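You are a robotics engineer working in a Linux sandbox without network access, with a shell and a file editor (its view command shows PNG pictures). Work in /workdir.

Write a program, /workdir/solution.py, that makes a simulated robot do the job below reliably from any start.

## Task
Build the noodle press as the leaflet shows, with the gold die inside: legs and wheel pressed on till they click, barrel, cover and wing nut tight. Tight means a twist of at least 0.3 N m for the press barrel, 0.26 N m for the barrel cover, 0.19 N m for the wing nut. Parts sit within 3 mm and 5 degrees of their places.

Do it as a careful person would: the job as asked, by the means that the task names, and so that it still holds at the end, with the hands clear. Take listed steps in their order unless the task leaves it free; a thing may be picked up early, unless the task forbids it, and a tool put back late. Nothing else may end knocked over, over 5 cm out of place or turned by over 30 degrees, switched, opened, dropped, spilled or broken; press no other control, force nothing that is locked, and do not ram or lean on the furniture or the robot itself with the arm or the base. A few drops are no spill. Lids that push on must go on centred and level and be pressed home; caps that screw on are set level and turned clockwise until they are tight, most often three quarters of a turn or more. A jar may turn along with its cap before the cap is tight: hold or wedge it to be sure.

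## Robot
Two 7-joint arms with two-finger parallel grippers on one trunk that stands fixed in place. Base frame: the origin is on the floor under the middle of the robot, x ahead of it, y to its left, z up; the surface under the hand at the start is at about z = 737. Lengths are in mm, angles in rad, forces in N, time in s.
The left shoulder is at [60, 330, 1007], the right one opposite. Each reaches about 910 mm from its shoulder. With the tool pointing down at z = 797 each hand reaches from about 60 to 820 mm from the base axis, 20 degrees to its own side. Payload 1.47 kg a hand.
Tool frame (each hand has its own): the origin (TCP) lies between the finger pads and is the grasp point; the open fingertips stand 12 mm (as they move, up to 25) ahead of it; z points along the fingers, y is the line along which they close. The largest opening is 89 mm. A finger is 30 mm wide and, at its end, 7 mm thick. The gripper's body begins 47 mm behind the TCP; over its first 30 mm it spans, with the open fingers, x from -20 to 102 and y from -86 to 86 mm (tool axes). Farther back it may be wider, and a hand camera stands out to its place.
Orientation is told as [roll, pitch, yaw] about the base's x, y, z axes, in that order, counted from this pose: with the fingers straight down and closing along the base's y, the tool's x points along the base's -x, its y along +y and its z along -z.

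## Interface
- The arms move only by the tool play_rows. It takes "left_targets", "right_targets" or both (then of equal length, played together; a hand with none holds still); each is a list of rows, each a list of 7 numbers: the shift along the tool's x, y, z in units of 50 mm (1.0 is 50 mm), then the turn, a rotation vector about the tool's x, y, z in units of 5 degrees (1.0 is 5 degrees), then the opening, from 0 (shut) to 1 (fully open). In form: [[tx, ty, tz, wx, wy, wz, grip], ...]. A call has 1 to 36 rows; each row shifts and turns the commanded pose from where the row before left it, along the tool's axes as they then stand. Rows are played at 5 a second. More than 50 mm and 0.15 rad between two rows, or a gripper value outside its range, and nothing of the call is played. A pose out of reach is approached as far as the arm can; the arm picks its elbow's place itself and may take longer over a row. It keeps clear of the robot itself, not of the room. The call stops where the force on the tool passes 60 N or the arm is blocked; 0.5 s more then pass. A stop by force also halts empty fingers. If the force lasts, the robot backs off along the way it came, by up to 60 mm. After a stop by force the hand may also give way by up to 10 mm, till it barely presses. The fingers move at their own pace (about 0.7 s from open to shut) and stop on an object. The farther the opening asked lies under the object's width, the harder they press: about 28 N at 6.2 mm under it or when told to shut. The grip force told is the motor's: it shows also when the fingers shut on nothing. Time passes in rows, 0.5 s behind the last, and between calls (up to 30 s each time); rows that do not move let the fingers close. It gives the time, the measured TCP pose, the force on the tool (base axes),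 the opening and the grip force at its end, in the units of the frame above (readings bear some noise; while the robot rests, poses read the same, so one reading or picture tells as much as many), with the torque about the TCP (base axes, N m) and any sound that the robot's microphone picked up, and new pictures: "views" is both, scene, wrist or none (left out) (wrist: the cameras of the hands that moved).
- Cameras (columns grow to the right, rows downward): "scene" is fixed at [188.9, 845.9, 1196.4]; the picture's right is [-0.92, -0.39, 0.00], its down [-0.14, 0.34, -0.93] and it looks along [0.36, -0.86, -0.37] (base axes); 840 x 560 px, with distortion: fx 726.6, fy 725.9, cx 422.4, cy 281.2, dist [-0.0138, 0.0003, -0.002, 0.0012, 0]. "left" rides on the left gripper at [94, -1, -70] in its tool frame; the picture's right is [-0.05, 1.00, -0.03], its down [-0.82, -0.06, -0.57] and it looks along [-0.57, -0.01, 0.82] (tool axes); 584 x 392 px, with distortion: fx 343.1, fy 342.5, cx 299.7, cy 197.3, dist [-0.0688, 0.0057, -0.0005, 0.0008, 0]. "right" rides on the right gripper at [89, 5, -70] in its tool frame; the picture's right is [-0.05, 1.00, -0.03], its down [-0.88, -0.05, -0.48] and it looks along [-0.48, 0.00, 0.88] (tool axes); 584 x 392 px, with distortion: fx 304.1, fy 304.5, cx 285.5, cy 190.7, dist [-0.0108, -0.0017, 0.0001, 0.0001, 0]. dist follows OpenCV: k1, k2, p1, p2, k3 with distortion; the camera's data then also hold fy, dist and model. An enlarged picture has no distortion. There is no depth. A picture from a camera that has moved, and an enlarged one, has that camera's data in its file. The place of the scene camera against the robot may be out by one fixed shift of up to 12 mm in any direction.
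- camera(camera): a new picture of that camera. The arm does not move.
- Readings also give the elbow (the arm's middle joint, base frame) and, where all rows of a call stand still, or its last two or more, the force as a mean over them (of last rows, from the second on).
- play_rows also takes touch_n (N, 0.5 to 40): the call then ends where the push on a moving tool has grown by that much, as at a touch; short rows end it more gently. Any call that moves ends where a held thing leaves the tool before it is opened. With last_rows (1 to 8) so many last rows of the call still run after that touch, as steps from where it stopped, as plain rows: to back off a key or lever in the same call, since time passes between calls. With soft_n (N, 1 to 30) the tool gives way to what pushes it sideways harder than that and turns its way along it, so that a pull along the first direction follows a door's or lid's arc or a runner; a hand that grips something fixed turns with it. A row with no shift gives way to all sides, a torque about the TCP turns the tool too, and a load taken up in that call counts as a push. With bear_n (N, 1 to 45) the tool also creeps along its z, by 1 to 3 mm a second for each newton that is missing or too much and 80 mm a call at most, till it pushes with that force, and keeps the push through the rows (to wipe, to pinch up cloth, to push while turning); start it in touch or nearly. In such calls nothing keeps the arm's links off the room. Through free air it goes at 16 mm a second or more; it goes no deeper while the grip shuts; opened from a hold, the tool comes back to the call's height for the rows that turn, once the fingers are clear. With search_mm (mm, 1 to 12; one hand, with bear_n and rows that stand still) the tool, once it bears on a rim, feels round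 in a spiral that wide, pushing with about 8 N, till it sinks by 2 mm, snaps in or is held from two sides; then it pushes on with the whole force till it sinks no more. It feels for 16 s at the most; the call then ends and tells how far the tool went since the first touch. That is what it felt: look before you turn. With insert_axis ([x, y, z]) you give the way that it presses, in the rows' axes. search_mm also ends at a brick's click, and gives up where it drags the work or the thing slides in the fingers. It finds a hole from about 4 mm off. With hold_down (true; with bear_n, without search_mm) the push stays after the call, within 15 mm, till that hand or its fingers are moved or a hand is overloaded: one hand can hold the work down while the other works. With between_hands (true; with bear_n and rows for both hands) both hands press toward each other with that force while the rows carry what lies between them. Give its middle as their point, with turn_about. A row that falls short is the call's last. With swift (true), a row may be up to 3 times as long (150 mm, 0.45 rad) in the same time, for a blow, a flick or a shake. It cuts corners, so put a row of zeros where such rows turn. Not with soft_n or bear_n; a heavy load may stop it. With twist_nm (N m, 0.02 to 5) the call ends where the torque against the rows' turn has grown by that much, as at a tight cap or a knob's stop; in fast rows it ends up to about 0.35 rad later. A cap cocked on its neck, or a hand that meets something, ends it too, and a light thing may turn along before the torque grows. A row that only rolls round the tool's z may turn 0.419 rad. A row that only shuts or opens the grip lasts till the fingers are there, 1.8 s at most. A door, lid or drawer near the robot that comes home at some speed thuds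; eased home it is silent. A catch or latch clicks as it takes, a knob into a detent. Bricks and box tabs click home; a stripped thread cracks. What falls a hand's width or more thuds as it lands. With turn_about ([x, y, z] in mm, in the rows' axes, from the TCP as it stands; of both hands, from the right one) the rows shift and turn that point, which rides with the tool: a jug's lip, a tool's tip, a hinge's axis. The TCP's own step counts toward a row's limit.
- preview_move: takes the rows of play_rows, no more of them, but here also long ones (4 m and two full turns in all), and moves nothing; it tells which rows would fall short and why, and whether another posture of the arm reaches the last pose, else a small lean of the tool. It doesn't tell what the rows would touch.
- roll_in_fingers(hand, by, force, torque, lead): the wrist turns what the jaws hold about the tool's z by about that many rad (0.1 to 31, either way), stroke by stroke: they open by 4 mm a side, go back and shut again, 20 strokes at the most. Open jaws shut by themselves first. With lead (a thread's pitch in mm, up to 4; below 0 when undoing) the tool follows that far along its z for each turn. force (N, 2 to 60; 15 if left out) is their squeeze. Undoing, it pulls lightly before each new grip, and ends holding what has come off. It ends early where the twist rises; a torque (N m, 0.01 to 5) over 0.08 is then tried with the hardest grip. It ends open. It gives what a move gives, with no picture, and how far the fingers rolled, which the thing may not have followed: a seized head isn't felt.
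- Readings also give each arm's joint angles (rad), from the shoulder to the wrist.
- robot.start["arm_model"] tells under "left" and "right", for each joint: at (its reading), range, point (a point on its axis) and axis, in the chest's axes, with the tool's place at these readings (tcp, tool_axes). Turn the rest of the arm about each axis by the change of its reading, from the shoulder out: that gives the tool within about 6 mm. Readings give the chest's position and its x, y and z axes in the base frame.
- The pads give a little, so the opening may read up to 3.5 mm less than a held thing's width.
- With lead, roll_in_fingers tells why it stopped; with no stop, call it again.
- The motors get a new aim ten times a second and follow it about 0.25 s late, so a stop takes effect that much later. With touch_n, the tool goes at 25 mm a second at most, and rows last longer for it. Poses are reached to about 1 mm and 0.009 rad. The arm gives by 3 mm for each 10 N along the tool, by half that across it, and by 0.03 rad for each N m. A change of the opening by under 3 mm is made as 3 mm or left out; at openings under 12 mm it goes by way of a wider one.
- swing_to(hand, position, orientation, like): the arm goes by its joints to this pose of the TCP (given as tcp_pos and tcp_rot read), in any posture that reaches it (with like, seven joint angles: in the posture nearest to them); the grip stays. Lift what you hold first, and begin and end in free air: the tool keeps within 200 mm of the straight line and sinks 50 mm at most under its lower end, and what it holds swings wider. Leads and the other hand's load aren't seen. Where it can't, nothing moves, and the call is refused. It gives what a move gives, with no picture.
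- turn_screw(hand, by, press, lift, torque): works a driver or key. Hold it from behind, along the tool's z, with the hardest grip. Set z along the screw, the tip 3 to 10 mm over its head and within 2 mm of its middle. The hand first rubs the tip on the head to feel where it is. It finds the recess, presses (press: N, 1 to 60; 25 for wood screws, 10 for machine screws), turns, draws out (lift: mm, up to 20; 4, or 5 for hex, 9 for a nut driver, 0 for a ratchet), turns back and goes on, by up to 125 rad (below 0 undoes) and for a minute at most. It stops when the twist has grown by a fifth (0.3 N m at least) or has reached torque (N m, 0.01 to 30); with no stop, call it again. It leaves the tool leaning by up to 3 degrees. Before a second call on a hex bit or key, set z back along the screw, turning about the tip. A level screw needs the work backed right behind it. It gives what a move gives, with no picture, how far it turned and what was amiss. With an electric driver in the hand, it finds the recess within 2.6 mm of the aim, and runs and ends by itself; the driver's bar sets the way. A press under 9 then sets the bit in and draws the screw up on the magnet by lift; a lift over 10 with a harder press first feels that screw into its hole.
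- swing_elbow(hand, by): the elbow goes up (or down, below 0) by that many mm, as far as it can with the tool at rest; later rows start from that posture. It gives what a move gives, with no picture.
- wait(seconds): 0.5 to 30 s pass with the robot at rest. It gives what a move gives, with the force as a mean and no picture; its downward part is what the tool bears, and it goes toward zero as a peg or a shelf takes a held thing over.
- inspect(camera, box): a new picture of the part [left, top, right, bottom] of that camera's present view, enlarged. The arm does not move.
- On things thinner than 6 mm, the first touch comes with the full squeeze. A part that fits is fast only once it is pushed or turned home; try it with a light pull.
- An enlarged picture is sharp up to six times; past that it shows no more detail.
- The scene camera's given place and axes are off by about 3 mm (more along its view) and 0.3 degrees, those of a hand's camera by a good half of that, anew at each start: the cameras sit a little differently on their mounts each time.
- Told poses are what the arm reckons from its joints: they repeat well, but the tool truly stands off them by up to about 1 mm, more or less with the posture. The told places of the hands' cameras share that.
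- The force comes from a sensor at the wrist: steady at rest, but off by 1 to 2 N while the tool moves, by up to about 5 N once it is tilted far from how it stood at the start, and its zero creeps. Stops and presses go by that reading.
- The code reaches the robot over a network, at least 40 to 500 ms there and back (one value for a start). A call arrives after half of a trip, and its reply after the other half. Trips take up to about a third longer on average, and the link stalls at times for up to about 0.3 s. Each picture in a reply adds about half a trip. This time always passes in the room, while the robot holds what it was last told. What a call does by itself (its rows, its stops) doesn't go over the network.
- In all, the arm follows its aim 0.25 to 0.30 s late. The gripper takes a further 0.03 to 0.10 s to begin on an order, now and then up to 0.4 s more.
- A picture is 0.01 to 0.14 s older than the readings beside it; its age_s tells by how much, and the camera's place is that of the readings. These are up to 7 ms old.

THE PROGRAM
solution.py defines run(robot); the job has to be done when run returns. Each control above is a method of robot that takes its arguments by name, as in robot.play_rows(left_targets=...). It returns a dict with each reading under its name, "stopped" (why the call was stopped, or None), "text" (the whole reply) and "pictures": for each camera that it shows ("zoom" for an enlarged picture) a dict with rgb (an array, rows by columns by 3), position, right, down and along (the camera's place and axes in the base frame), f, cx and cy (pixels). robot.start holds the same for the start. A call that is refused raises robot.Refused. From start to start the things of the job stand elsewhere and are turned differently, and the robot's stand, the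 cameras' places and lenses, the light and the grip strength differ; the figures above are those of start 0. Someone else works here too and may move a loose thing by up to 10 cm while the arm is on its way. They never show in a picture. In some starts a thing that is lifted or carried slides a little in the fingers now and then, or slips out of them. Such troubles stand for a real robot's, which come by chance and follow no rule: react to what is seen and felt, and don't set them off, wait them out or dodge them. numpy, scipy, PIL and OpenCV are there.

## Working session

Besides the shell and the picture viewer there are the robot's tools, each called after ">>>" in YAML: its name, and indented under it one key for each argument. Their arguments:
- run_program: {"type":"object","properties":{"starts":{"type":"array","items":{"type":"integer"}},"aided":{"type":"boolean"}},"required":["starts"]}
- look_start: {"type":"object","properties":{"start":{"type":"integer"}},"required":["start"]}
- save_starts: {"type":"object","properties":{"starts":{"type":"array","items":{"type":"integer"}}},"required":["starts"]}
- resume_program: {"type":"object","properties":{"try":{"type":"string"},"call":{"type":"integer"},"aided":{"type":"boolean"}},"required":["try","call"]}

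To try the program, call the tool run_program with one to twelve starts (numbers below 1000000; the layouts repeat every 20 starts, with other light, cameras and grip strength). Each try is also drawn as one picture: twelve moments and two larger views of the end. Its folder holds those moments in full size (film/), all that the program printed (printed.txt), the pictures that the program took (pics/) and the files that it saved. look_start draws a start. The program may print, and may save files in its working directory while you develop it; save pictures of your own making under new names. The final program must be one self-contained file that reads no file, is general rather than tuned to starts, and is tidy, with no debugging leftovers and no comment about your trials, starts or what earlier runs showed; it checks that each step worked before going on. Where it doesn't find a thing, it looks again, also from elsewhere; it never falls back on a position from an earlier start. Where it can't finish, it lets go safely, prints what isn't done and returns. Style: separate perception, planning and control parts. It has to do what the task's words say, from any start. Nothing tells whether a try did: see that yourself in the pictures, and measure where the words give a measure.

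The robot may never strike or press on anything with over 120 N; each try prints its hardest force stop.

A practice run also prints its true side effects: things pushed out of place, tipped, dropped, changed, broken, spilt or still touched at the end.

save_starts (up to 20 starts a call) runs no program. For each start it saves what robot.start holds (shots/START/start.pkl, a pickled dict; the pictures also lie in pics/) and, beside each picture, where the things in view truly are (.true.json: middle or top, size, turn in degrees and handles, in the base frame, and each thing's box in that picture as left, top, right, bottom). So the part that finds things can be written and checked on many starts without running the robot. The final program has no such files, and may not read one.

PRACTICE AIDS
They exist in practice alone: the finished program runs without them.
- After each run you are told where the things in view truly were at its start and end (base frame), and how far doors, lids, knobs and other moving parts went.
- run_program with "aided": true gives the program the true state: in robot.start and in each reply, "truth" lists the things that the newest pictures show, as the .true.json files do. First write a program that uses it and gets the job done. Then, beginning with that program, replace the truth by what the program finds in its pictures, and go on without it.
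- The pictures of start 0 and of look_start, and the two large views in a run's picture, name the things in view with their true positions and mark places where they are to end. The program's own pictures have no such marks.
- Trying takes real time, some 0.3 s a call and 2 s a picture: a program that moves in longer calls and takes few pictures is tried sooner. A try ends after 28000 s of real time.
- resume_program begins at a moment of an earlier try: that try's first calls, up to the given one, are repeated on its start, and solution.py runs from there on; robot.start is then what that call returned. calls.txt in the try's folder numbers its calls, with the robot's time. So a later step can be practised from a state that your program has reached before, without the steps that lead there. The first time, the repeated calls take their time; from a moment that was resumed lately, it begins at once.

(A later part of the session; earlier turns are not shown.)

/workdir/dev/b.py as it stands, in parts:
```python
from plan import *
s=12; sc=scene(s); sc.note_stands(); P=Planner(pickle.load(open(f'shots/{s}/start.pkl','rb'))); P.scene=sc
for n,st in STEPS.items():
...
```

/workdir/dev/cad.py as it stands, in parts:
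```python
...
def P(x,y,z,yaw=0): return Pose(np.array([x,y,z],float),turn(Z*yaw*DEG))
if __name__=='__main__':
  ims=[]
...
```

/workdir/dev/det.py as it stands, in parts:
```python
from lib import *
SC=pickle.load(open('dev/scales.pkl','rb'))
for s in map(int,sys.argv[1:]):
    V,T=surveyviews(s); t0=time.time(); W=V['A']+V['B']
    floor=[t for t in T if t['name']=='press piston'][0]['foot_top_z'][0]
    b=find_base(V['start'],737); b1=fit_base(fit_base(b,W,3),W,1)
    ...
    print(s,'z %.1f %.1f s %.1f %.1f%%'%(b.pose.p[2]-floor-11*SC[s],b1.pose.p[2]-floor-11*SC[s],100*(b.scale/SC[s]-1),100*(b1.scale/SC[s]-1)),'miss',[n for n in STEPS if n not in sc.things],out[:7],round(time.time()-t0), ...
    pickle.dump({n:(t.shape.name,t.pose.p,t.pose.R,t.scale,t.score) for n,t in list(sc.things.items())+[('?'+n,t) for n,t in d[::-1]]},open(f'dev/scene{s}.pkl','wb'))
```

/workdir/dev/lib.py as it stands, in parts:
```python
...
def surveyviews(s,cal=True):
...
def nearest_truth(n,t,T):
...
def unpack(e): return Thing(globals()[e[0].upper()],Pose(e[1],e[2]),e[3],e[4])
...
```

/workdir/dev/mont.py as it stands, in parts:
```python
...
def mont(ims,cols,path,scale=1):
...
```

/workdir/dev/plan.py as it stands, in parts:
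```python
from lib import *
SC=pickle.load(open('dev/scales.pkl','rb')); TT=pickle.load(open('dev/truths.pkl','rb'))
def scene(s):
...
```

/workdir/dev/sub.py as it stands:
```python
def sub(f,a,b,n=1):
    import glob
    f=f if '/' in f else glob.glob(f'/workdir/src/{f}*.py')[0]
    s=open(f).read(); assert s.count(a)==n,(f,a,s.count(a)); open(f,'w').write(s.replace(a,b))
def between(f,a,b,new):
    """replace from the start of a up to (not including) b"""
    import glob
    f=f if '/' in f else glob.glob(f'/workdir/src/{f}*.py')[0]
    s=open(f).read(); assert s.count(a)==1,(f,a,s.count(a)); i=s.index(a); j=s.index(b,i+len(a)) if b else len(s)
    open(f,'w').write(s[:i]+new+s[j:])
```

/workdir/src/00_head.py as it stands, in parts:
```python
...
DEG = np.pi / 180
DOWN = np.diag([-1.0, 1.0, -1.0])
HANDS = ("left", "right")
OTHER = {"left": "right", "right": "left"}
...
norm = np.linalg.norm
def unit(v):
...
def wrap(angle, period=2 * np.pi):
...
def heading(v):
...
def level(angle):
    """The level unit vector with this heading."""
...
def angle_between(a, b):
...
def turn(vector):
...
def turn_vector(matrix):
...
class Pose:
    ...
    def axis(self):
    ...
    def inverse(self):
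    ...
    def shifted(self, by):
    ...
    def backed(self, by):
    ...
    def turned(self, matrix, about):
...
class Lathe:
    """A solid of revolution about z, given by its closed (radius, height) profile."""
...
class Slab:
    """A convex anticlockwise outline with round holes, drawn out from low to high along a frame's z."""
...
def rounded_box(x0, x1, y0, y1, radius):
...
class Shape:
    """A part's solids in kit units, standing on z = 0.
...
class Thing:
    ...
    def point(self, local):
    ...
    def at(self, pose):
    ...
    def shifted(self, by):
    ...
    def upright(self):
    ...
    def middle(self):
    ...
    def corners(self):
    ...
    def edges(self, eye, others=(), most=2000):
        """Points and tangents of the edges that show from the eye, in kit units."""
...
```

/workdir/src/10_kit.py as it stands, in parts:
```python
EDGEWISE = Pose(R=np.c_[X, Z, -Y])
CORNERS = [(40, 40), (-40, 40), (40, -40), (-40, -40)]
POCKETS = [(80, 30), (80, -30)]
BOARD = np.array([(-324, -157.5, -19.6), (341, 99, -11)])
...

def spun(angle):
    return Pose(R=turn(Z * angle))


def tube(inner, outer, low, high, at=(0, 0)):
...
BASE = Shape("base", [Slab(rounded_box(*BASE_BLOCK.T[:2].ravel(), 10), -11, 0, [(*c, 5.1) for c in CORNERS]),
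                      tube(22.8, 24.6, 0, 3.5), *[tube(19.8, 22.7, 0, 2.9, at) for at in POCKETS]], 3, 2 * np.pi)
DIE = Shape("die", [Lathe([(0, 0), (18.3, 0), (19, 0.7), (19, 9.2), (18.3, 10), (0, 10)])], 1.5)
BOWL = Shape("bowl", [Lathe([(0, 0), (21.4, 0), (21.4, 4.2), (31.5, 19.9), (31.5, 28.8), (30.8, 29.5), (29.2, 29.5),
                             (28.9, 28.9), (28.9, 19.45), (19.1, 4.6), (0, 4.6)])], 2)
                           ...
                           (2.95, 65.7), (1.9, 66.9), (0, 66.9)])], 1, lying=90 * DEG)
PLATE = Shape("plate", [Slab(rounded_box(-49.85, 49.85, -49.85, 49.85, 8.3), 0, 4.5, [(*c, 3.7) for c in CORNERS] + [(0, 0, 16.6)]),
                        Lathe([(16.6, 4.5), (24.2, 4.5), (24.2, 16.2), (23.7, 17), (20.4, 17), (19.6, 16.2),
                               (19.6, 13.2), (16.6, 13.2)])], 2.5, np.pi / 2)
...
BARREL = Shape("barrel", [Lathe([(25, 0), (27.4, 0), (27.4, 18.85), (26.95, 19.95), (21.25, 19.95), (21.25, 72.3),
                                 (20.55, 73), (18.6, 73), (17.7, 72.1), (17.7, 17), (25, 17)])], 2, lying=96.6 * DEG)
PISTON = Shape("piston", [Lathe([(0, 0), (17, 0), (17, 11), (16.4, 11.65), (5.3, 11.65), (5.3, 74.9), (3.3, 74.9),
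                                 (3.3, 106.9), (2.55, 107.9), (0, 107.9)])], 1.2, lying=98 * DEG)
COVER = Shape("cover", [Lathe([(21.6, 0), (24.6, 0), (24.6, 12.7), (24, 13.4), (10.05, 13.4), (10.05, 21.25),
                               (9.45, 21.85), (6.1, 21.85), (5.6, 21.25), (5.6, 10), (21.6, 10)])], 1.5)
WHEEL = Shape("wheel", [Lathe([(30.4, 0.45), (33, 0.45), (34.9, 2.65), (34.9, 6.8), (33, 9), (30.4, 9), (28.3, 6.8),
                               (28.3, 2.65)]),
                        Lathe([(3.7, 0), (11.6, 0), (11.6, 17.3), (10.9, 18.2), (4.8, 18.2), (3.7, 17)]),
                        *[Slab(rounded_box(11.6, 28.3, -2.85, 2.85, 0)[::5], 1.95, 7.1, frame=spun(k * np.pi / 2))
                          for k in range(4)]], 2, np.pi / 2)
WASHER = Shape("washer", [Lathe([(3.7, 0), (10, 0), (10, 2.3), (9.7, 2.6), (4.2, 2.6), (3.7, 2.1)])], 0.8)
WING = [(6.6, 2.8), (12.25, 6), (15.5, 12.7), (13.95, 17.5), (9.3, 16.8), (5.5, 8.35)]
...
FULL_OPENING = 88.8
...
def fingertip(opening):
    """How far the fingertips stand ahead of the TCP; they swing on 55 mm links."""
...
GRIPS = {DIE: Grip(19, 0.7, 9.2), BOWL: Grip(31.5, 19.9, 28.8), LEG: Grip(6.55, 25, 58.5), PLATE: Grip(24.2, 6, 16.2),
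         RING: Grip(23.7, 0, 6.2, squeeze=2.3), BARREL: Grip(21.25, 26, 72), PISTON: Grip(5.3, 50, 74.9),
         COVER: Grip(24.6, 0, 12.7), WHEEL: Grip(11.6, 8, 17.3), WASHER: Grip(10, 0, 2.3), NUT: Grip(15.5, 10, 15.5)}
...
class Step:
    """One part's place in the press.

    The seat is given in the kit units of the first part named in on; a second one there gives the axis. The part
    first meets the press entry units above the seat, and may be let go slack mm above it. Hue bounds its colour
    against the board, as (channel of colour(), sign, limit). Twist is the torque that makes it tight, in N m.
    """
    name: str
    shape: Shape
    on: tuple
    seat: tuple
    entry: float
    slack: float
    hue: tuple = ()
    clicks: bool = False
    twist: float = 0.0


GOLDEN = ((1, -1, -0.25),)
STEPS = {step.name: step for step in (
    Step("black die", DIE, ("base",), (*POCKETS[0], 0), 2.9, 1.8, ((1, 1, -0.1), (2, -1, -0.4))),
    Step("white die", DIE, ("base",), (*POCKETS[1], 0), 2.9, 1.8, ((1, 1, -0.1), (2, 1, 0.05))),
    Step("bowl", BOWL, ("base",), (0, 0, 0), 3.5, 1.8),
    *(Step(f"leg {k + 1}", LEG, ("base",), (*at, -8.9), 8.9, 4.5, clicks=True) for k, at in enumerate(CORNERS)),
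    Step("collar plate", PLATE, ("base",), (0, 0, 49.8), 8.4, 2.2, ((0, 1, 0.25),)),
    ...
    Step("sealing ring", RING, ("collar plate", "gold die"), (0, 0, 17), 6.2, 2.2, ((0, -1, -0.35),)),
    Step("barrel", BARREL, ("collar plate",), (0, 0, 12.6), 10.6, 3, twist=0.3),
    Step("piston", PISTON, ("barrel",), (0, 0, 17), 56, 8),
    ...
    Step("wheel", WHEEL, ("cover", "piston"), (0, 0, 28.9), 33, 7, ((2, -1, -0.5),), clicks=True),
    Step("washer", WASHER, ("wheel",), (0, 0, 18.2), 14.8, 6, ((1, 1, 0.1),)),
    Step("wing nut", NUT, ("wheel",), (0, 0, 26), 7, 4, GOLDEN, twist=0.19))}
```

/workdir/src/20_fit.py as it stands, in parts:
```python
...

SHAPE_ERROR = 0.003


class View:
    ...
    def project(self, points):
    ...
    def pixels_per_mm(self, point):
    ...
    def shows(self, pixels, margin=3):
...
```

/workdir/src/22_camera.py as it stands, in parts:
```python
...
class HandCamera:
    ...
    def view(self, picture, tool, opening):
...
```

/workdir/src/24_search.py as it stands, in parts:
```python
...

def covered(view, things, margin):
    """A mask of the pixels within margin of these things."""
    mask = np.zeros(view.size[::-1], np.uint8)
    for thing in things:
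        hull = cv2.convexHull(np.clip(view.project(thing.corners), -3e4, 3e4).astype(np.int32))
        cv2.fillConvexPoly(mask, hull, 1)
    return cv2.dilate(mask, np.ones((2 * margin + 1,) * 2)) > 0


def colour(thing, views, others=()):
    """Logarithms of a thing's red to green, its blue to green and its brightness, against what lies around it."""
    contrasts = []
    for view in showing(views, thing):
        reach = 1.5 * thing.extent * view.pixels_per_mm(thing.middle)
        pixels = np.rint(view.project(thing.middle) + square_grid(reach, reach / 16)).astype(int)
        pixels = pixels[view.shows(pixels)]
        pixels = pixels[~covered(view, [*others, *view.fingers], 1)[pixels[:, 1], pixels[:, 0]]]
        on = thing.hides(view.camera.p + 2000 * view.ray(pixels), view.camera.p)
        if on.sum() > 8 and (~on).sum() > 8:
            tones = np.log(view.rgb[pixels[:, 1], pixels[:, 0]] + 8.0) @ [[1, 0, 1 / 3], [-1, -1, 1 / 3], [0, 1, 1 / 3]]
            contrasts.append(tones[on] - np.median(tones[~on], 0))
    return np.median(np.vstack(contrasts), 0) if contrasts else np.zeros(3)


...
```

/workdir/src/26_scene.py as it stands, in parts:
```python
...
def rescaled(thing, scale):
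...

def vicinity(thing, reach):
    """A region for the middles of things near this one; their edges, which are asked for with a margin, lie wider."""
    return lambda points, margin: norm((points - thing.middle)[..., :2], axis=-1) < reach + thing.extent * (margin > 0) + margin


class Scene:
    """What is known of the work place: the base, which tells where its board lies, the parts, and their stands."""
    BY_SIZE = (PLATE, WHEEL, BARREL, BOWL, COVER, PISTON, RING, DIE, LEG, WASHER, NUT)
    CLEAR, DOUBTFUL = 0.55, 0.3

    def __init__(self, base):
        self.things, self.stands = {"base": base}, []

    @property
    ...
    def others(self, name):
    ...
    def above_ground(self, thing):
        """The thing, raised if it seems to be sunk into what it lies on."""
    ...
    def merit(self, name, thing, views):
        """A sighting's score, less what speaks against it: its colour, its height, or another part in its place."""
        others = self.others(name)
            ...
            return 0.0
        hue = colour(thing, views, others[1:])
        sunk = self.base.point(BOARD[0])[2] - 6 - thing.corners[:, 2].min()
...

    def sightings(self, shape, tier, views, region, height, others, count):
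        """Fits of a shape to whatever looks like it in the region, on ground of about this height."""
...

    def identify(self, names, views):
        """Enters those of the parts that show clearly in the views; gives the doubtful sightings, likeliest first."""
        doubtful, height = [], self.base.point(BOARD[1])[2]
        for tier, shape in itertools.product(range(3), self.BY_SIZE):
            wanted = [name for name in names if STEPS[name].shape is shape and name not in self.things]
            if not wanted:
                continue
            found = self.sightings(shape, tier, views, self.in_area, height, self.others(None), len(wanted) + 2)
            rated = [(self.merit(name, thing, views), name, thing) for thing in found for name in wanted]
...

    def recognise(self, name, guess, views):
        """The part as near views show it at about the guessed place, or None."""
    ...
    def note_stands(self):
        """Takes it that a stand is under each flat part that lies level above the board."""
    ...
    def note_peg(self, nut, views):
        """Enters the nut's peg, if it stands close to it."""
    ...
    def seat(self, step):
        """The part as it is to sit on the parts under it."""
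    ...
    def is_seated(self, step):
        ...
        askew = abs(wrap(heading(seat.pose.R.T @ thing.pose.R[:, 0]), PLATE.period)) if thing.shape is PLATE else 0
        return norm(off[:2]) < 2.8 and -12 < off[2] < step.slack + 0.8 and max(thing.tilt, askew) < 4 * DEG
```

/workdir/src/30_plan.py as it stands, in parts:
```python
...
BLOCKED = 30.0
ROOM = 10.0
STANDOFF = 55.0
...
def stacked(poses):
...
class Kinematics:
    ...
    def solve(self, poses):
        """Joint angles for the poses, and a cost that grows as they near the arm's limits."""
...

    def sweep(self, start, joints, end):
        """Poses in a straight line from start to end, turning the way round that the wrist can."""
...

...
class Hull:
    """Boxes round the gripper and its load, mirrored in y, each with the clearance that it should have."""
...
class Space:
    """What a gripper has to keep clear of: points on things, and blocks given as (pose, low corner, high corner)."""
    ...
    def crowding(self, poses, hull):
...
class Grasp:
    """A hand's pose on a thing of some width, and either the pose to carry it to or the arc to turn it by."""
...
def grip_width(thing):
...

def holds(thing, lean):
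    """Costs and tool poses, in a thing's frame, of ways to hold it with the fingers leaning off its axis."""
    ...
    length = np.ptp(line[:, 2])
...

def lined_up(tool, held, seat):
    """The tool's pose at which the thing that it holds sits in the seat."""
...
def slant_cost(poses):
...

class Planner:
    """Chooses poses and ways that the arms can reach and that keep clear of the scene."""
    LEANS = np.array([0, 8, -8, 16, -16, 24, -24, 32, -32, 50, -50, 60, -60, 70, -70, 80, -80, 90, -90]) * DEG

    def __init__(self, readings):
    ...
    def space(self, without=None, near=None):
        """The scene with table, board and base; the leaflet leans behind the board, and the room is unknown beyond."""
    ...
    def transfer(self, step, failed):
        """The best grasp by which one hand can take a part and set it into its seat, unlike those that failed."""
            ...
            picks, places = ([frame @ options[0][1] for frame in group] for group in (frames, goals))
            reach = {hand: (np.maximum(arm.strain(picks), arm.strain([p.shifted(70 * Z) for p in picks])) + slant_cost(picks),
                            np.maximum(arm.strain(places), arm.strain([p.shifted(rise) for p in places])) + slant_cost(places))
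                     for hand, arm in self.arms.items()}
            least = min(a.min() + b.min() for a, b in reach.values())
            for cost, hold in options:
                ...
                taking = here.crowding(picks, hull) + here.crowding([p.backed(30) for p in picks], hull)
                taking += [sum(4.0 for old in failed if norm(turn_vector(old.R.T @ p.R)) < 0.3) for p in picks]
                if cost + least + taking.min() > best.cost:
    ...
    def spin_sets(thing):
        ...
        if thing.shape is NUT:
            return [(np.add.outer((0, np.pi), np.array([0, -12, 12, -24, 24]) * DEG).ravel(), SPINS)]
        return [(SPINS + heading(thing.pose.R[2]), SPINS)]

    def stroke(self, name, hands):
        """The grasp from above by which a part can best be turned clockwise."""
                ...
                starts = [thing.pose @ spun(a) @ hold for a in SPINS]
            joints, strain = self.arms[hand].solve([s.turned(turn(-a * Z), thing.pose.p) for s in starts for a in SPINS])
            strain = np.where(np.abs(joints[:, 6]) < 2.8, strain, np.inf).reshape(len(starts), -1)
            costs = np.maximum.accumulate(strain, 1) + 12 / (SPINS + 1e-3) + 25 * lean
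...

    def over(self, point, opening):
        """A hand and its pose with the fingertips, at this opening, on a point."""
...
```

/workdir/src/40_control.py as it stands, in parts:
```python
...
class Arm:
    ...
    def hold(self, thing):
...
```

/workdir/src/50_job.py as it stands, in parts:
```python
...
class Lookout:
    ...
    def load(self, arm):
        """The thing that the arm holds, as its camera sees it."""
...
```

View /workdir/pics/a.png

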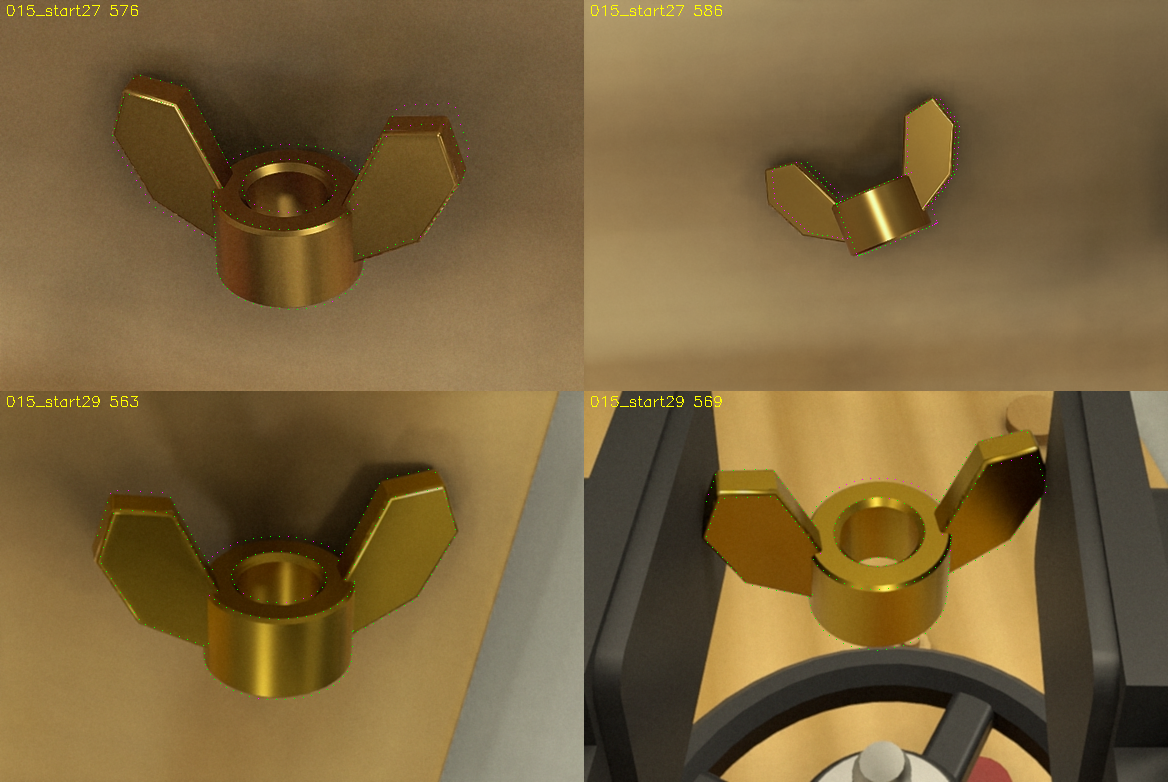

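```bash
cd /workdir && export OMP_NUM_THREADS=1 OPENBLAS_NUM_THREADS=1; cat > dev/a.py <<'E'
from lib import *
TT=pickle.load(open('dev/truths.pkl','rb')); ims=[]
for s in (6,15,5,17,0,8):
    V,T=surveyviews(s,False); k=[t for t in TT[s] if 'nut' in t['name']][0]; c=np.array(k['centre']); print(s,k['tilt'],c,list(V)[:8])
    W=[v for g in V.values() for v in g if v.shows(v.project(c),25)]; W.sort(key=lambda v:-v.pixels_per_mm(c)); eyes=[]
    for v in W:
        if any(norm(v.camera.p-e)<80 for e in eyes) or len(eyes)>1: continue
        eyes.append(v.camera.p); u=v.project(c); r=40*v.pixels_per_mm(c); M=np.array([[1,0,r-u[0]],[0,1,r-u[1]]])*150/r
        ims.append(cv2.putText(cv2.warpAffine(v.rgb,M,(300,300),flags=cv2.INTER_CUBIC),str(s),(5,15),0,.5,(255,255,0),1))
mont(ims,4,'pics/a.png',1)
E
python dev/a.py
```

```text
6 90 [ 577. -302.  765.] ['A', 'finger', 'B', 'start', 'wing nut']
15 70 [ 362. -267.  755.] ['A', 'finger', 'B', 'start', 'wing nut']
5 88 [465. -25. 742.] ['A', 'finger', 'B', 'start', 'wing nut']
17 90 [633. -64. 749.] ['A', 'finger', 'B', 'start', 'wing nut', 'press barrel']
0 90 [ 547. -167.  754.] ['A', 'finger', 'B', 'start', 'wing nut', 'press barrel']
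8 90 [ 591. -272.  750.] ['A', 'finger', 'B', 'start', 'wing nut']
```

View /workdir/pics/a.png

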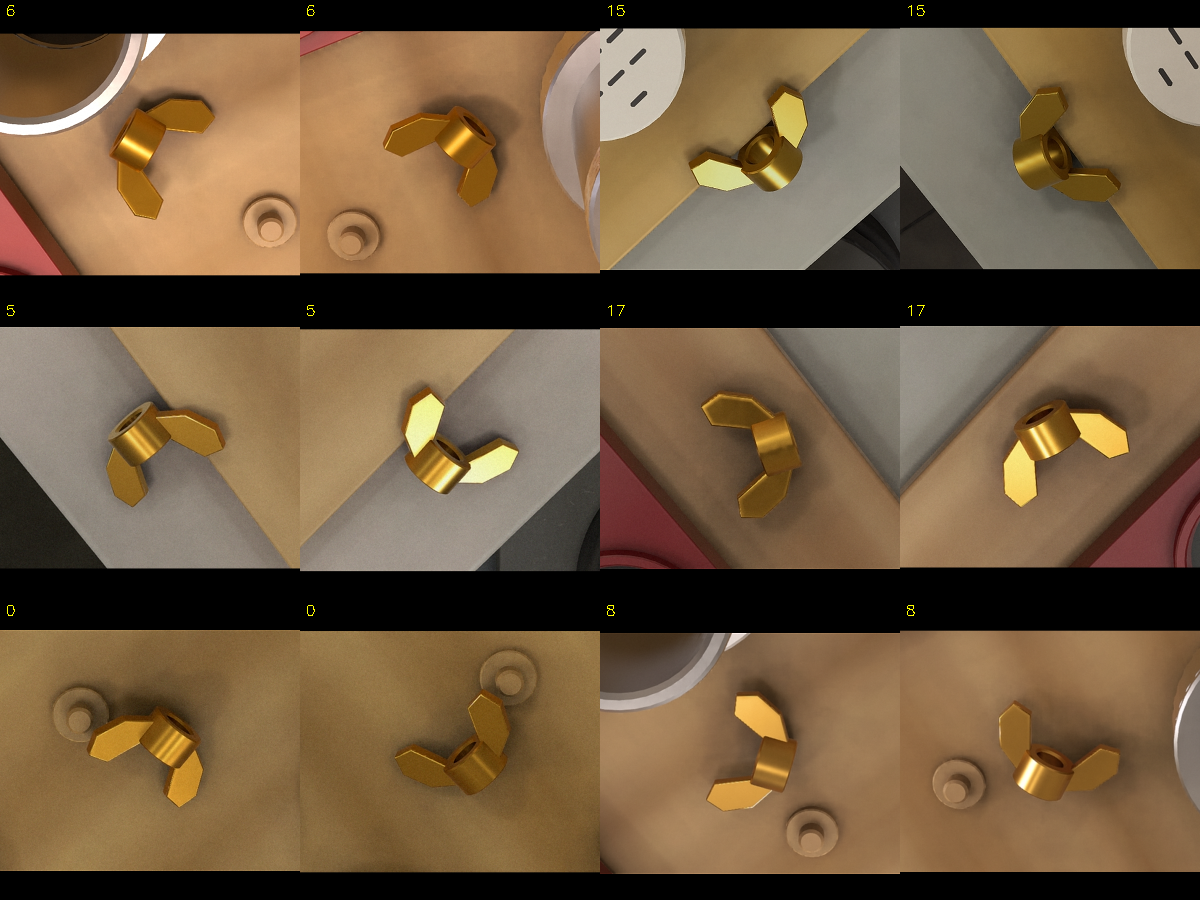

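```bash
cd /workdir && ls runs/00[789]_start2 runs/010_start2 | head -50; grep -il "slip\|left the tool\|slid\|thud" runs/*/*.txt; grep -i -h "slip\|left the tool\|slid\|thud" runs/*/printed.txt runs/*/log.txt runs/*/calls.txt | cut -c1-330 | head -14
```

```text
runs/007_start2:
calls.txt
film
film.png
log.pkl
pics
printed.txt
solution.py

runs/008_start2:
calls.txt
film
film.png
log.pkl
pics
printed.txt
solution.py

runs/009_start2:
calls.txt
film
film.png
log.pkl
pics
printed.txt
solution.py

runs/010_start2:
calls.txt
film
film.png
log.pkl
pics
printed.txt
solution.py
runs/008_start2/printed.txt
241.9  [533.9, 15.9, 943.6] [-0.002, -0.014, 1.512] err [13.  66.9 -6.4] F [0.0, 0.2, 0.6] T [-0.04, 0.0, -0.01] w 0.0 22.6 {'stopped': 'stopped in row 4 (left hand): the held thing left the tool; the commanded pose is now the measured one', 'heard': 'thud', 'stopped in row 4 (left hand)': 'the held thing left the tool; the comm
```

```bash
cd /workdir && grep -n -i -B14 -A8 "left the tool" runs/008_start2/printed.txt | cut -c1-220; tail -3 runs/008_start2/calls.txt | cut -c1-200
```

```text
83-   truth [([478.0, 0.0, 821.0], 4.0, 1, {}), ([669.0, -78.0, 757.0], 143.0, 90, {}), ([490.0, -88.0, 802.0], -169.0, 35, {}), ([565.0, -102.0, 801.0], 119.0, 0, {})]
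84-218.0 touch (aim 832.0) [475.0, 1.9, 829.5] [-0.005, 0.007, 2.278] err [-2.2  2.7  3.5] F [0.1, -0.6, 0.6] T [-0.02, 0.01, 0.0] w 15.7 28.0 {'stopped': "stopped in row 10 (left hand): the force on the tool changed by 
85-219.5 rest [475.0, 1.9, 829.5] [-0.005, 0.007, 2.278] F [0.0, -0.4, 0.5] T [-0.01, 0.02, 0.01] w 15.7 27.8 {}
86-223.3 bear [476.8, 0.9, 829.2] [0.0, 0.012, 2.278] F [-9.3, 2.7, 28.7] T [0.13, 0.35, 0.01] w 15.7 28.3 {}
87-224.8 ease [475.5, 0.1, 825.4] [-0.009, 0.004, 2.285] err [-1.3 -0.8 -3.8] F [2.7, -3.9, 2.7] T [-0.2, -0.15, 0.0] w 15.7 27.3 {}
88-226.5 open [475.4, 0.2, 825.2] [-0.007, 0.005, 2.285] err [-1.4 -0.7 -4. ] F [0.0, -0.1, 0.6] T [0.01, 0.0, 0.0] w 26.5 0.1 {}
89-228.7  [473.8, 1.8, 973.7] [-0.007, -0.007, 2.285] err [-3.   0.9 -6.3] F [0.0, -0.2, 0.3] T [0.02, 0.0, -0.01] w 26.5 0.0 {}
90-   truth [([477.0, -1.0, 802.0], 8.0, 0, {}), ([669.0, -78.0, 757.0], 143.0, 90, {}), ([490.0, -88.0, 802.0], -169.0, 35, {}), ([565.0, -102.0, 801.0], 119.0, 0, {})]
91-231.6  [564.2, 145.2, 974.2] [0.005, -0.007, 1.52] err [-3.8  1.2 -5.8] F [0.3, -0.5, 0.6] T [0.07, 0.04, 0.01] w 66.4 0.1 {}
92-233.6  [564.4, 146.4, 826.0] [0.003, -0.009, 1.522] err [-3.6  2.4 -5.9] F [0.0, -0.1, 0.6] T [0.01, 0.0, 0.01] w 66.4 0.0 {}
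93-235.6 down [564.6, 146.6, 796.4] [0.003, -0.009, 1.522] err [-3.4  2.6 -5.5] F [0.0, -0.2, 0.8] T [0.02, 0.0, 0.0] w 66.4 0.1 {}
94-237.3 shut [565.0, 146.5, 798.1] [0.0, -0.003, 1.524] err [-3.   2.5 -3.8] F [0.8, -0.2, 2.7] T [0.03, -0.29, 0.05] w 56.9 27.6 {}
95-238.9  [564.4, 146.4, 816.9] [0.002, -0.005, 1.522] err [-3.6  2.4 -5. ] F [0.0, -0.1, -2.4] T [0.01, 0.01, -0.01] w 56.9 28.4 {}
96-240.4 lift [564.4, 145.7, 944.4] [0.002, -0.005, 1.524] err [-3.6  1.7 -5.6] F [0.0, 0.1, -2.2] T [-0.02, 0.01, 0.0] w 56.9 27.9 {}
97:241.9  [533.9, 15.9, 943.6] [-0.002, -0.014, 1.512] err [13.  66.9 -6.4] F [0.0, 0.2, 0.6] T [-0.04, 0.0, -0.01] w 0.0 22.6 {'stopped': 'stopped in row 4 (left hand): the held thing left the tool; the commanded pose i
98-244.1 collar plate hover [520.6, -51.2, 888.5] [-0.003, 0.0, 1.513] err [-0.3 -0.2 -0.4] F [-0.2, 0.1, 0.2] T [-0.02, -0.03, 0.01] w 0.0 22.5 {}
99-   truth [([552.0, 84.0, 778.0], -2.0, 9, {})]
100-250.0 touch (aim 863.9) [521.3, -51.1, 857.5] [-0.003, 0.0, 1.513] err [ 0.4 -0.1 -0.4] F [-0.1, 0.0, 0.5] T [0.0, -0.02, -0.01] w 0.0 22.4 {}
101-251.5 rest [521.3, -51.1, 857.8] [-0.003, 0.0, 1.513] F [-0.1, -0.1, 0.6] T [0.01, -0.03, -0.01] w 0.0 22.9 {}
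102-272.1 search [520.2, -51.9, 802.6] [-0.007, 0.001, 1.515] F [1.5, -0.1, 7.8] T [0.09, -0.05, 0.01] w 0.0 21.6 {'the left tool went since the first touch': [-0.7, -0.8, 0.0]}
103-273.6 ease [519.7, -51.8, 802.6] [0.0, 0.002, 1.513] err [-0.5  0.1  0. ] F [1.8, -0.6, 4.9] T [0.08, -0.1, -0.04] w 0.0 22.2 {}
104-275.9 open [519.3, -51.9, 803.0] [0.0, 0.002, 1.515] err [-0.9  0.   0.4] F [-0.1, 1.0, 2.6] T [-0.02, 0.02, -0.01] w 64.4 0.1 {}
105-278.1  [518.1, -51.9, 977.2] [0.007, 0.0, 1.513] err [-2.1  0.  -2.8] F [-0.2, -0.1, 0.6] T [0.0, -0.04, -0.01] w 63.5 0.0 {}
140 278.1 s play_rows
141 278.4 s inspect
142 278.8 s inspect
```

```bash
cd /workdir && cp -r src /tmp/src_015 && cat > dev/a.py <<'E'
from sub import *
# ---- kit
between('10','POCKETS = ','def spun','''POCKETS = [(79.7, 29.9), (79.7, -29.9)]
BOARD = np.array([(-323, -157, -20.2), (340, 98.6, -11.7)])
BASE_BLOCK = np.array([(-63.75, -57.85, -11), (105.3, 57.85, 0)])


''')
sub('10','tube(22.8, 24.6, 0, 3.5), *[tube(19.8, 22.7, 0, 2.9, at)','tube(22.7, 24.5, 0, 3.5), *[tube(19.7, 22.6, 0, 2.9, at)')
sub('10','''PLATE = Shape("plate", [Slab(rounded_box(-49.85, 49.85, -49.85, 49.85, 8.3), 0, 4.5, [(*c, 3.7) for c in CORNERS] + [(0, 0, 16.6)]),''',
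'''PLATE = Shape("plate", [Slab(rounded_box(-49.85, 49.85, -49.85, 49.85, 8.3), 0, 4.5,
                             [(*c, 3.7) for c in CORNERS] + [(0, 0, 16.6)]),''')
between('10','WASHER = Shape','PEG = ','''RIM_HEIGHT = 4.7
WASHER = Shape("washer", [Lathe([(3.67, 0), (9.92, 0), (9.92, 2.3), (9.62, 2.6), (4.17, 2.6), (3.67, 2.1)])], 0.8)
WING = [(6.5, 2.75), (12.1, 5.95), (15.3, 12.55), (13.8, 17.3), (9.2, 16.6), (5.45, 8.25)]
NUT = Shape("nut", [tube(4.1, 6.6, 0, 8.5), *[Slab(WING, -1.63, 1.63, frame=spun(a * DEG) @ EDGEWISE)
                                              for a in (90, -90)]], 0.8, np.pi, lying=90 * DEG)
''')
sub('10','''    against the board, as (channel of colour(), sign, limit). Twist is the torque that makes it tight, in N m.
''','''    against the board, as (channel of colour(), sign, limit). A part with a thread goes travel units below the seat
    until it is tight by twist N m; brace names the part that would turn along with it.
''')
sub('10','''    twist: float = 0.0
''','''    twist: float = 0.0
    travel: float = 0.0
    brace: str = None
''')
between('10','    Step("barrel"','    Step("washer"','''    Step("barrel", BARREL, ("collar plate",), (0, 0, 13.5), 9.7, 2.5, twist=0.3, travel=6.5),
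    Step("piston", PISTON, ("barrel",), (0, 0, 17), 56, 8),
    Step("cover", COVER, ("barrel", "piston"), (0, 0, 69.6), 55.4, 2.5, GOLDEN, twist=0.26, travel=6.5),
    Step("wheel", WHEEL, ("cover", "piston"), (0, 0, 28.5), 33.3, 7, ((2, -1, -0.5),), clicks=True),
''')
sub('10','(0, 0, 26), 7, 4, GOLDEN, twist=0.19))}','(0, 0, 26.2), 7.1, 4, GOLDEN, twist=0.19, travel=5.4, brace="wheel"))}\n\n')
# ---- perception
between('24','def covered(','def colour(','''def covered(view, things, margin):
    """A mask of the pixels within margin of these things; of those that others may lie on, only the edges count."""
    mask = np.zeros(view.size[::-1], np.uint8)
    for thing in things:
        if thing.shape in (BASE, PLATE, BOWL):
            points, tangents = thing.edges(view.camera.p)
            ends = np.stack([points + way * thing.shape.step * tangents for way in (-0.6, 0.6)], 1)
            cv2.polylines(mask, list(np.clip(view.project(thing.point(ends)), -3e4, 3e4).astype(np.int32)), False, 1, 2)
        else:
            outline = cv2.convexHull(np.clip(view.project(thing.corners), -3e4, 3e4).astype(np.int32))
            cv2.fillConvexPoly(mask, outline, 1)
    return cv2.dilate(mask, np.ones((2 * margin + 1,) * 2)) > 0


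''')
sub('24','''            tones = np.log(view.rgb[pixels[:, 1], pixels[:, 0]] + 8.0) @ [[1, 0, 1 / 3], [-1, -1, 1 / 3], [0, 1, 1 / 3]]
''','''            tones = np.log(view.rgb[pixels[:, 1], pixels[:, 0]] + 8.0) @ TONES
''')
sub('24','''    return np.median(np.vstack(contrasts), 0) if contrasts else np.zeros(3)''','''    return np.median(np.vstack(contrasts), 0) if contrasts else None''')
sub('20','SHAPE_ERROR = 0.003\n','SHAPE_ERROR = 0.003\nTONES = np.array([[1, 0, 1 / 3], [-1, -1, 1 / 3], [0, 1, 1 / 3]])\n')
between('26','def vicinity(','class Scene','''def vicinity(thing, reach):
    """A region for the middles of things near this one; their edges, which are asked for with a margin, lie wider."""
    def region(points, margin):
        return norm((points - thing.middle)[..., :2], axis=-1) < reach + thing.extent * (margin > 0) + margin
    return region


''')
between('26','        hue = colour(thing, views','    def sightings','''        hue = colour(thing, views, others)
        off_colour = 0 if hue is None else sum(max(0.0, sign * (limit - hue[k])) for k, sign, limit in STEPS[name].hue)
        sunk = self.base.point(BOARD[0])[2] - 6 - thing.corners[:, 2].min()
        return thing.score - 0.02 * max(0.0, sunk) - 0.7 * off_colour

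''')
between('26','        doubtful, height = [], self','            wanted = ','''        doubtful, floors = [], [(self.in_area, self.base.point(BOARD[1])[2])]
        if "collar plate" in self.things and self.is_seated(STEPS["collar plate"]):
            plate = self.things["collar plate"]
            floors.append((vicinity(plate, plate.extent), plate.middle[2]))
        for tier, shape, floor in itertools.product(range(3), self.BY_SIZE, floors):
''')
sub('26','views, self.in_area, height, self.others(None), len(wanted) + 2)','views, *floor, self.others(None), len(wanted) + 2)')
between('26','        return norm(off[:2]) < 2.8',None,'''        return (norm(off[:2]) < 2.8 and -5 - step.travel * thing.scale < off[2] < step.slack + 1
                and max(thing.tilt, askew) < 4 * DEG)

    def is_screwed_down(self, step):
        thing = self.things[step.name]
        return (self.seat(step).middle - thing.middle)[2] > 0.5 * step.travel * thing.scale
''')
# ---- planning
between('30','def holds(','def lined_up','''def wing_slope(thing):
    """The angle off its wings at which level fingers close on a lying nut."""
    lying_nut = thing.shape is NUT and thing.tilt > 0.5
    return np.clip(wrap(heading(thing.pose.R[2]), np.pi), -0.4, 0.4) if lying_nut else 0.0


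def holds(thing, lean):
    """Costs and tool poses, in a thing's frame, of ways to hold it with the fingers leaning off its axis."""
    grip, width = GRIPS[thing.shape], grip_width(thing)
    tip, R = fingertip(width), turn(Y * lean) @ DOWN
    line = np.outer(np.linspace(grip.low, grip.high, 61) * thing.scale, Z)
    length = np.ptp(line[:, 2])
    least = 1.5 + max(2.5, 0.45 * width * abs(np.sin(wing_slope(thing)))) * np.sin(lean) ** 2
    costs, poses = [], []
    for spot, aside, bite in itertools.product(line[[30, 45] if length > 20 else [30]], (0, -8, 8),
                                               least + np.array([-1, 0.5, 2, 4, 7.5, 12.5, 18.5])):
        pose = Pose(spot - R @ (aside, 0, tip - bite), R)
        x, _, z = pose.local(line).T
        overlap = length * np.mean((np.abs(x) < 14) & (z < tip - least) & (z > tip - 36))
        if overlap > 0.5:
            costs.append(20 / overlap - 20 / min(length, 34) + abs(aside) / 8)
            poses.append(pose)
    itself = Space([thing.at(Pose())], near=line[30])
    costs = costs + itself.crowding(poses, Hull(width + ROOM, width))
    return sorted(zip(costs, poses), key=lambda hold: hold[0])


def pinches(thing):
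    """Grasps that pinch a thing from straight above, however it lies; they cost by how skew the fingers meet it."""
    points = np.vstack([thing.corners, thing.point(thing.shape.skin)])
    low, high = points[:, 2].min(), points[:, 2].max()
    for yaw, share in itertools.product(SPINS + heading(thing.pose.axis), (0.06, 0.3, 0.6)):
        tips = Pose(np.r_[thing.middle[:2], max(low + share * (high - low), high - 45)], turn(yaw * Z) @ DOWN)
        local = tips.local(points)
        local = local[(np.abs(local[:, 0]) < 14) & (local[:, 2] < -1)]
        if len(local):
            a, b = (local[side * local[:, 1] > (side * local[:, 1]).max() - 1].mean(0) for side in (1, -1))
            width = np.ptp(local[:, 1])
            pick = tips @ Pose(np.array([0, (a + b)[1] / 2, -fingertip(width)]))
            if width < FULL_OPENING - 4:
                yield Grasp(20 * angle_between(a - b, Y) + 10 / min(-a[2], -b[2]), None, width, pick)


def righting(thing):
    """The turn, as far as a hand can lean, that brings a thing to stand or to lie on its side."""
    tilt = thing.shape.lying if thing.shape.lying and thing.tilt > 0.7 else 0.0
    return turn(unit(np.cross(Z, thing.pose.axis)) * np.clip(tilt - thing.tilt, -0.7, 0.7))


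''')
sub('30','''    LEANS = np.array([0, 8, -8, 16, -16, 24, -24, 32, -32, 50, -50, 60, -60, 70, -70, 80, -80, 90, -90]) * DEG
''','''    LEANS = np.outer([0, 8, 16, 24, 32, 50, 60, 70, 80, 90, 100, 110, 120], (DEG, -DEG)).ravel()[1:]
''')
between('30','            reach = {hand: (np.maximum','            least = min(','''            blind = 4.0 * (lean < -0.8)
            reach = {hand: (arm.strain_along(picks, 70 * Z) + slant_cost(picks),
                            arm.strain_along(places, rise) + slant_cost(places) + blind)
                     for hand, arm in self.arms.items()}
''')
sub('30','''    def sweep(self, start''','''    def strain_along(self, poses, way):
        return np.maximum(self.strain(poses), self.strain([pose.shifted(way) for pose in poses]))

    def sweep(self, start''')
sub('30','''            return [(np.add.outer((0, np.pi), np.array([0, -12, 12, -24, 24]) * DEG).ravel(), SPINS)]
        return [(SPINS + heading(thing.pose.R[2]), SPINS)]
''','''            return [(SPINS[::12] + wing_slope(thing), SPINS)]
        return [(SPINS + heading(thing.pose.R[2]), SPINS)]

    def relay(self, name, failed):
        """The best pinch by which a hand can lay an awkward part down where there is room, within both arms' reach."""
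        thing, base = self.scene.things[name], self.scene.base
        here, around = self.space(name, thing.middle), self.space(name)
        spots = base.point([(x, y, BOARD[1, 2]) for x in range(-240, 280, 20) for y in range(-120, 60, 20)])
        crowd = np.exp((thing.extent + 25 - cKDTree(around.points[:, :2]).query(spots[:, :2])[0]) / 12)
        afar = np.max([norm(spots - arm.shoulder, axis=1) for arm in self.arms.values()], 0) / 200
        laid = thing.at(thing.pose.turned(righting(thing), thing.middle))
        laid = laid.shifted(spots[np.argmin(crowd + afar)] - np.r_[laid.middle[:2], laid.corners[:, 2].min()])
        grasps = [replace(grasp, place=laid.pose @ thing.pose.inverse() @ grasp.pick) for grasp in pinches(thing)]
        costs = [grasp.cost + here.crowding([grasp.pick, grasp.pick.backed(30)], Hull(grasp.opening, grasp.width)).sum()
                 + repeat_cost(grasp.pick, failed) for grasp in grasps]
        best = Grasp()
        for hand, arm in self.arms.items() if grasps else ():
            total = costs + arm.strain([g.pick for g in grasps]) + arm.strain([g.place for g in grasps])
            if total.min() < best.cost:
                best = replace(grasps[np.argmin(total)], cost=total.min(), hand=hand)
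        return best
''')
sub('30','''                taking += [sum(4.0 for old in failed if norm(turn_vector(old.R.T @ p.R)) < 0.3) for p in picks]''','''                taking += [repeat_cost(pick, failed) for pick in picks]''')
sub('30','''class Planner:''','''def repeat_cost(pick, failed):
    return sum(4.0 for old in failed if norm(turn_vector(old.R.T @ pick.R)) < 0.3 and norm(old.p - pick.p) < 12)


class Planner:''')
sub('30','''            joints, strain = self.arms[hand].solve([s.turned(turn(-a * Z), thing.pose.p) for s in starts for a in SPINS])
''','''            poses = [start.turned(turn(-a * Z), thing.pose.p) for start in starts for a in SPINS]
            joints, strain = self.arms[hand].solve(poses)
''')
sub('30','''    def over(self, point, opening):''','''    def brace(self, name, hand):
        """The grasp across the wheel's rim, from the hand's own side and with its camera down, out of the other's way."""
        wheel, arm = self.scene.things[name], self.arms[hand]
        width, rim = 2 * wheel.shape.radius * wheel.scale, wheel.point(RIM_HEIGHT * Z)
        poses = [Pose(rim, turn(yaw * Z) @ turn(-lean * DEG * Y) @ DOWN).backed(fingertip(width) - 8)
                 for yaw in SPINS for lean in (75, 82, 90)]
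        toward_other = level(heading(self.arms[OTHER[hand]].shoulder - rim))
        costs = np.maximum(arm.strain(poses), arm.strain([pose.backed(STANDOFF + 10) for pose in poses]))
        costs += self.space(name, rim).crowding(poses, Hull(FULL_OPENING, width))
        costs += np.exp(-3 * stacked(poses)[1][:, :, 2] @ toward_other)
        return Grasp(costs.min(), hand, width, poses[np.argmin(costs)]) if costs.min() < BLOCKED else Grasp()

    def team(self, step):
        """The grasp that turns a part, and the other hand's that braces what would turn along, if anything does."""
        if not step.brace:
            return self.stroke(step.name, HANDS), None
        pairs = [(self.stroke(step.name, [hand]), self.brace(step.brace, OTHER[hand])) for hand in HANDS]
        return min(pairs, key=lambda pair: pair[0].cost + pair[1].cost)

    def over(self, point, opening):''')
E
cd dev && python a.py && cd .. && cat > dev/plan.py <<'E'
from lib import *
SC=pickle.load(open('dev/scales.pkl','rb')); TT=pickle.load(open('dev/truths.pkl','rb'))
def scene(s):
    f=f'dev/scenefix{s}.pkl'
    if os.path.exists(f):
        sc=Scene(None); sc.things={n:unpack(e) for n,e in pickle.load(open(f,'rb')).items()}; sc.stands=[sc.things.pop(n) for n in list(sc.things) if 'peg' in n]; return sc
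    E=pickle.load(open(f'dev/scene{s}.pkl','rb')); T=TT[s]
    b=rescaled(unpack(E['base']),SC[s]); floor=[t for t in T if t['name']=='press piston'][0]['foot_top_z'][0]
    sc=Scene(b.shifted(Z*(floor+11.7*SC[s]-b.pose.p[2])))
    V,_=surveyviews(s); legs=[t for t in T if 'leg' in t['name']]
    for n,st in STEPS.items():
        t=rescaled(unpack(E.get(n) or E['?'+n]),SC[s]); k=legs.pop() if 'leg' in n else nearest_truth(n,t,T)[0]; t=t.shifted(k['centre']-t.middle)
        if k['tilt']==0: t=t.upright()
        if k['name'] in V: t=sc.recognise(n,t,V[k['name']]) or t
        sc.things[n]=t
    if 'wing nut' in V: sc.note_peg(t,V['wing nut'])
    pickle.dump({n:(t.shape.name,t.pose.p,t.pose.R,t.scale,t.score) for n,t in [*sc.things.items(),*[('peg',p) for p in sc.stands]]},open(f,'wb')); return sc
def tell(g,t):
    if not g.hand: return 'NONE'
    h=t.pose.inverse()@g.pick; q=g.pick.local(t.point(Z*(GRIPS[t.shape].low+GRIPS[t.shape].high)/2))
    return '%s%.0f L%.0f x%.0f b%.0f'%(g.hand[0],g.cost,np.arctan2(h.R[2,0],-h.R[2,2])/DEG,q[0],fingertip(g.width)-q[2])+(' arc%.0f'%(g.arc/DEG) if g.arc else '')
if __name__=='__main__':
  for s in map(int,sys.argv[1:]):
   try:
    sc=scene(s); sc.note_stands(); P=Planner(pickle.load(open(f'shots/{s}/start.pkl','rb'))); P.scene=sc; t0=time.time(); out=[]
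    for n,st in STEPS.items():
        sc.things[n]=t=sc.above_ground(sc.things[n]); g=P.transfer(st,[]); (g.cost>7.5 or t.tilt>.15) and out.append(n+' t%.0f '%(t.tilt/DEG)+tell(g,t))
        if g.cost>16: g=P.relay(n,[]); out.append('RELAY %s %.0f w%.0f'%(g.hand,g.cost,g.width))
        sc.things[n]=t=sc.seat(st)
        if st.twist:
            g,b=P.team(st); g.cost>4.5 and out.append('T '+tell(g,t)); sc.things[n]=t.shifted(-7*Z)
            if b: out.append('B '+tell(b,t)[:8]+(' h%.0f'%(heading(b.pick.axis)/DEG) if b.hand else ''))
    print(s,round(time.time()-t0),'; '.join(out).replace(' L0','').replace(' L-0','').replace(' x0','').replace(' x-0','').replace(' t0',''),flush=True)
   except Exception: import traceback; print(s,traceback.format_exc()[-400:])
E
rm dev/scenefix*.pkl; export OMP_NUM_THREADS=1 OPENBLAS_NUM_THREADS=1; (python dev/plan.py 0 1 2 3 4 5 6 7 8 9 > /tmp/p0 2>&1 &  python dev/plan.py 10 11 12 13 14 15 16 17 18 19 > /tmp/p1 2>&1; wait); cat /tmp/p0 /tmp/p1
```

```text
0 21 barrel t105 r9 L80 x-13 b6; wing nut t90 NONE; RELAY left 7 w20; B r1 L-75  h105
1 21 bowl t13 l3 L16 b9; gold die r8 b1; wing nut t90 NONE; RELAY right 5 w19; B l1 L-75  h-105
2 17 wing nut t90 l9 L90 b4; B r1 L-75  h105
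3 , in <module>
    sc=scene(s); sc.note_stands(); P=Planner(pickle.load(open(f'shots/{s}/start.pkl','rb'))); P.scene=sc; t0=time.time(); out=[]
  File "/workdir/dev/plan.py", line 12, in scene
    t=rescaled(unpack(E.get(n) or E['?'+n]),SC[s]); k=legs.pop() if 'leg' in n else nearest_truth(n,t,T)[0]; t=t.shifted(k['centre']-t.middle)
                                  ~^^^^^^^
KeyError: '?wing nut'

4 23 barrel t97 r10 L90 b5; wing nut t118 l16 L120 x-8 b4; RELAY left 5 w15; B l1 L-75  h-105
5 21 wing nut t88 NONE; RELAY left 16 w16; T l5 b6 arc240; B r1 L-75  h90
6 21 bowl t22 l3 L16 b9; wing nut t89 r13 L90 b6; B l1 L-75  h-105
7 17 wing nut t88 r8 L90 b5; B r1 L-75  h120
8 19 bowl t13 l2 L8 b9; wing nut t91 r9 L90 b5; B l1 L-75  h-105
9 21 white die r8 L-8 b1; gold die r9 L-8 x8 b1; wing nut t91 l8 L90 b4; B l1 L-75  h-105
10 24 wing nut t89 l10 L90 b4; T r12 L11 b6 arc135; B l1 L-75  h-90
11 20 bowl t14 l1 b9; gold die r8 b1; barrel t97 l9 L70 b8; B r1 L-75  h105
12 22 barrel t97 r10 L90 b5; wing nut t91 l10 L90 x8 b4; B l1 L-75  h-105
13 20 black die r8 L-8 b1; barrel t97 r8 L80 x-13 b4; wing nut t89 l7 L60 b5; B r1 L-75  h120
14 21 barrel t97 r9 L90 x-13 b4; cover t10 r4 L8 b4; wing nut t89 r9 L80 x8 b4; B r1 L-75  h105
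15 20 gold die r8 b1; wing nut t70 l14 L80 x-8 b4; B r1 L-75  h105
16 21 barrel t97 r9 L90 b5; wing nut t90 l8 L90 b5; B l1 L-75  h-105
17 25, in <module>
    sc=scene(s); sc.note_stands(); P=Planner(pickle.load(open(f'shots/{s}/start.pkl','rb'))); P.scene=sc; t0=time.time(); out=[]
  File "/workdir/dev/plan.py", line 12, in scene
    t=rescaled(unpack(E.get(n) or E['?'+n]),SC[s]); k=legs.pop() if 'leg' in n else nearest_truth(n,t,T)[0]; t=t.shifted(k['centre']-t.middle)
                                  ~^^^^^^^
KeyError: '?barrel'

18 17 barrel t97 l8 L80 b8; B r1 L-75  h105
19 22 barrel t97 r17 L100 b6; RELAY right 7 w84; wing nut t90 l8 L90 b4; B l1 L-75  h-105
```

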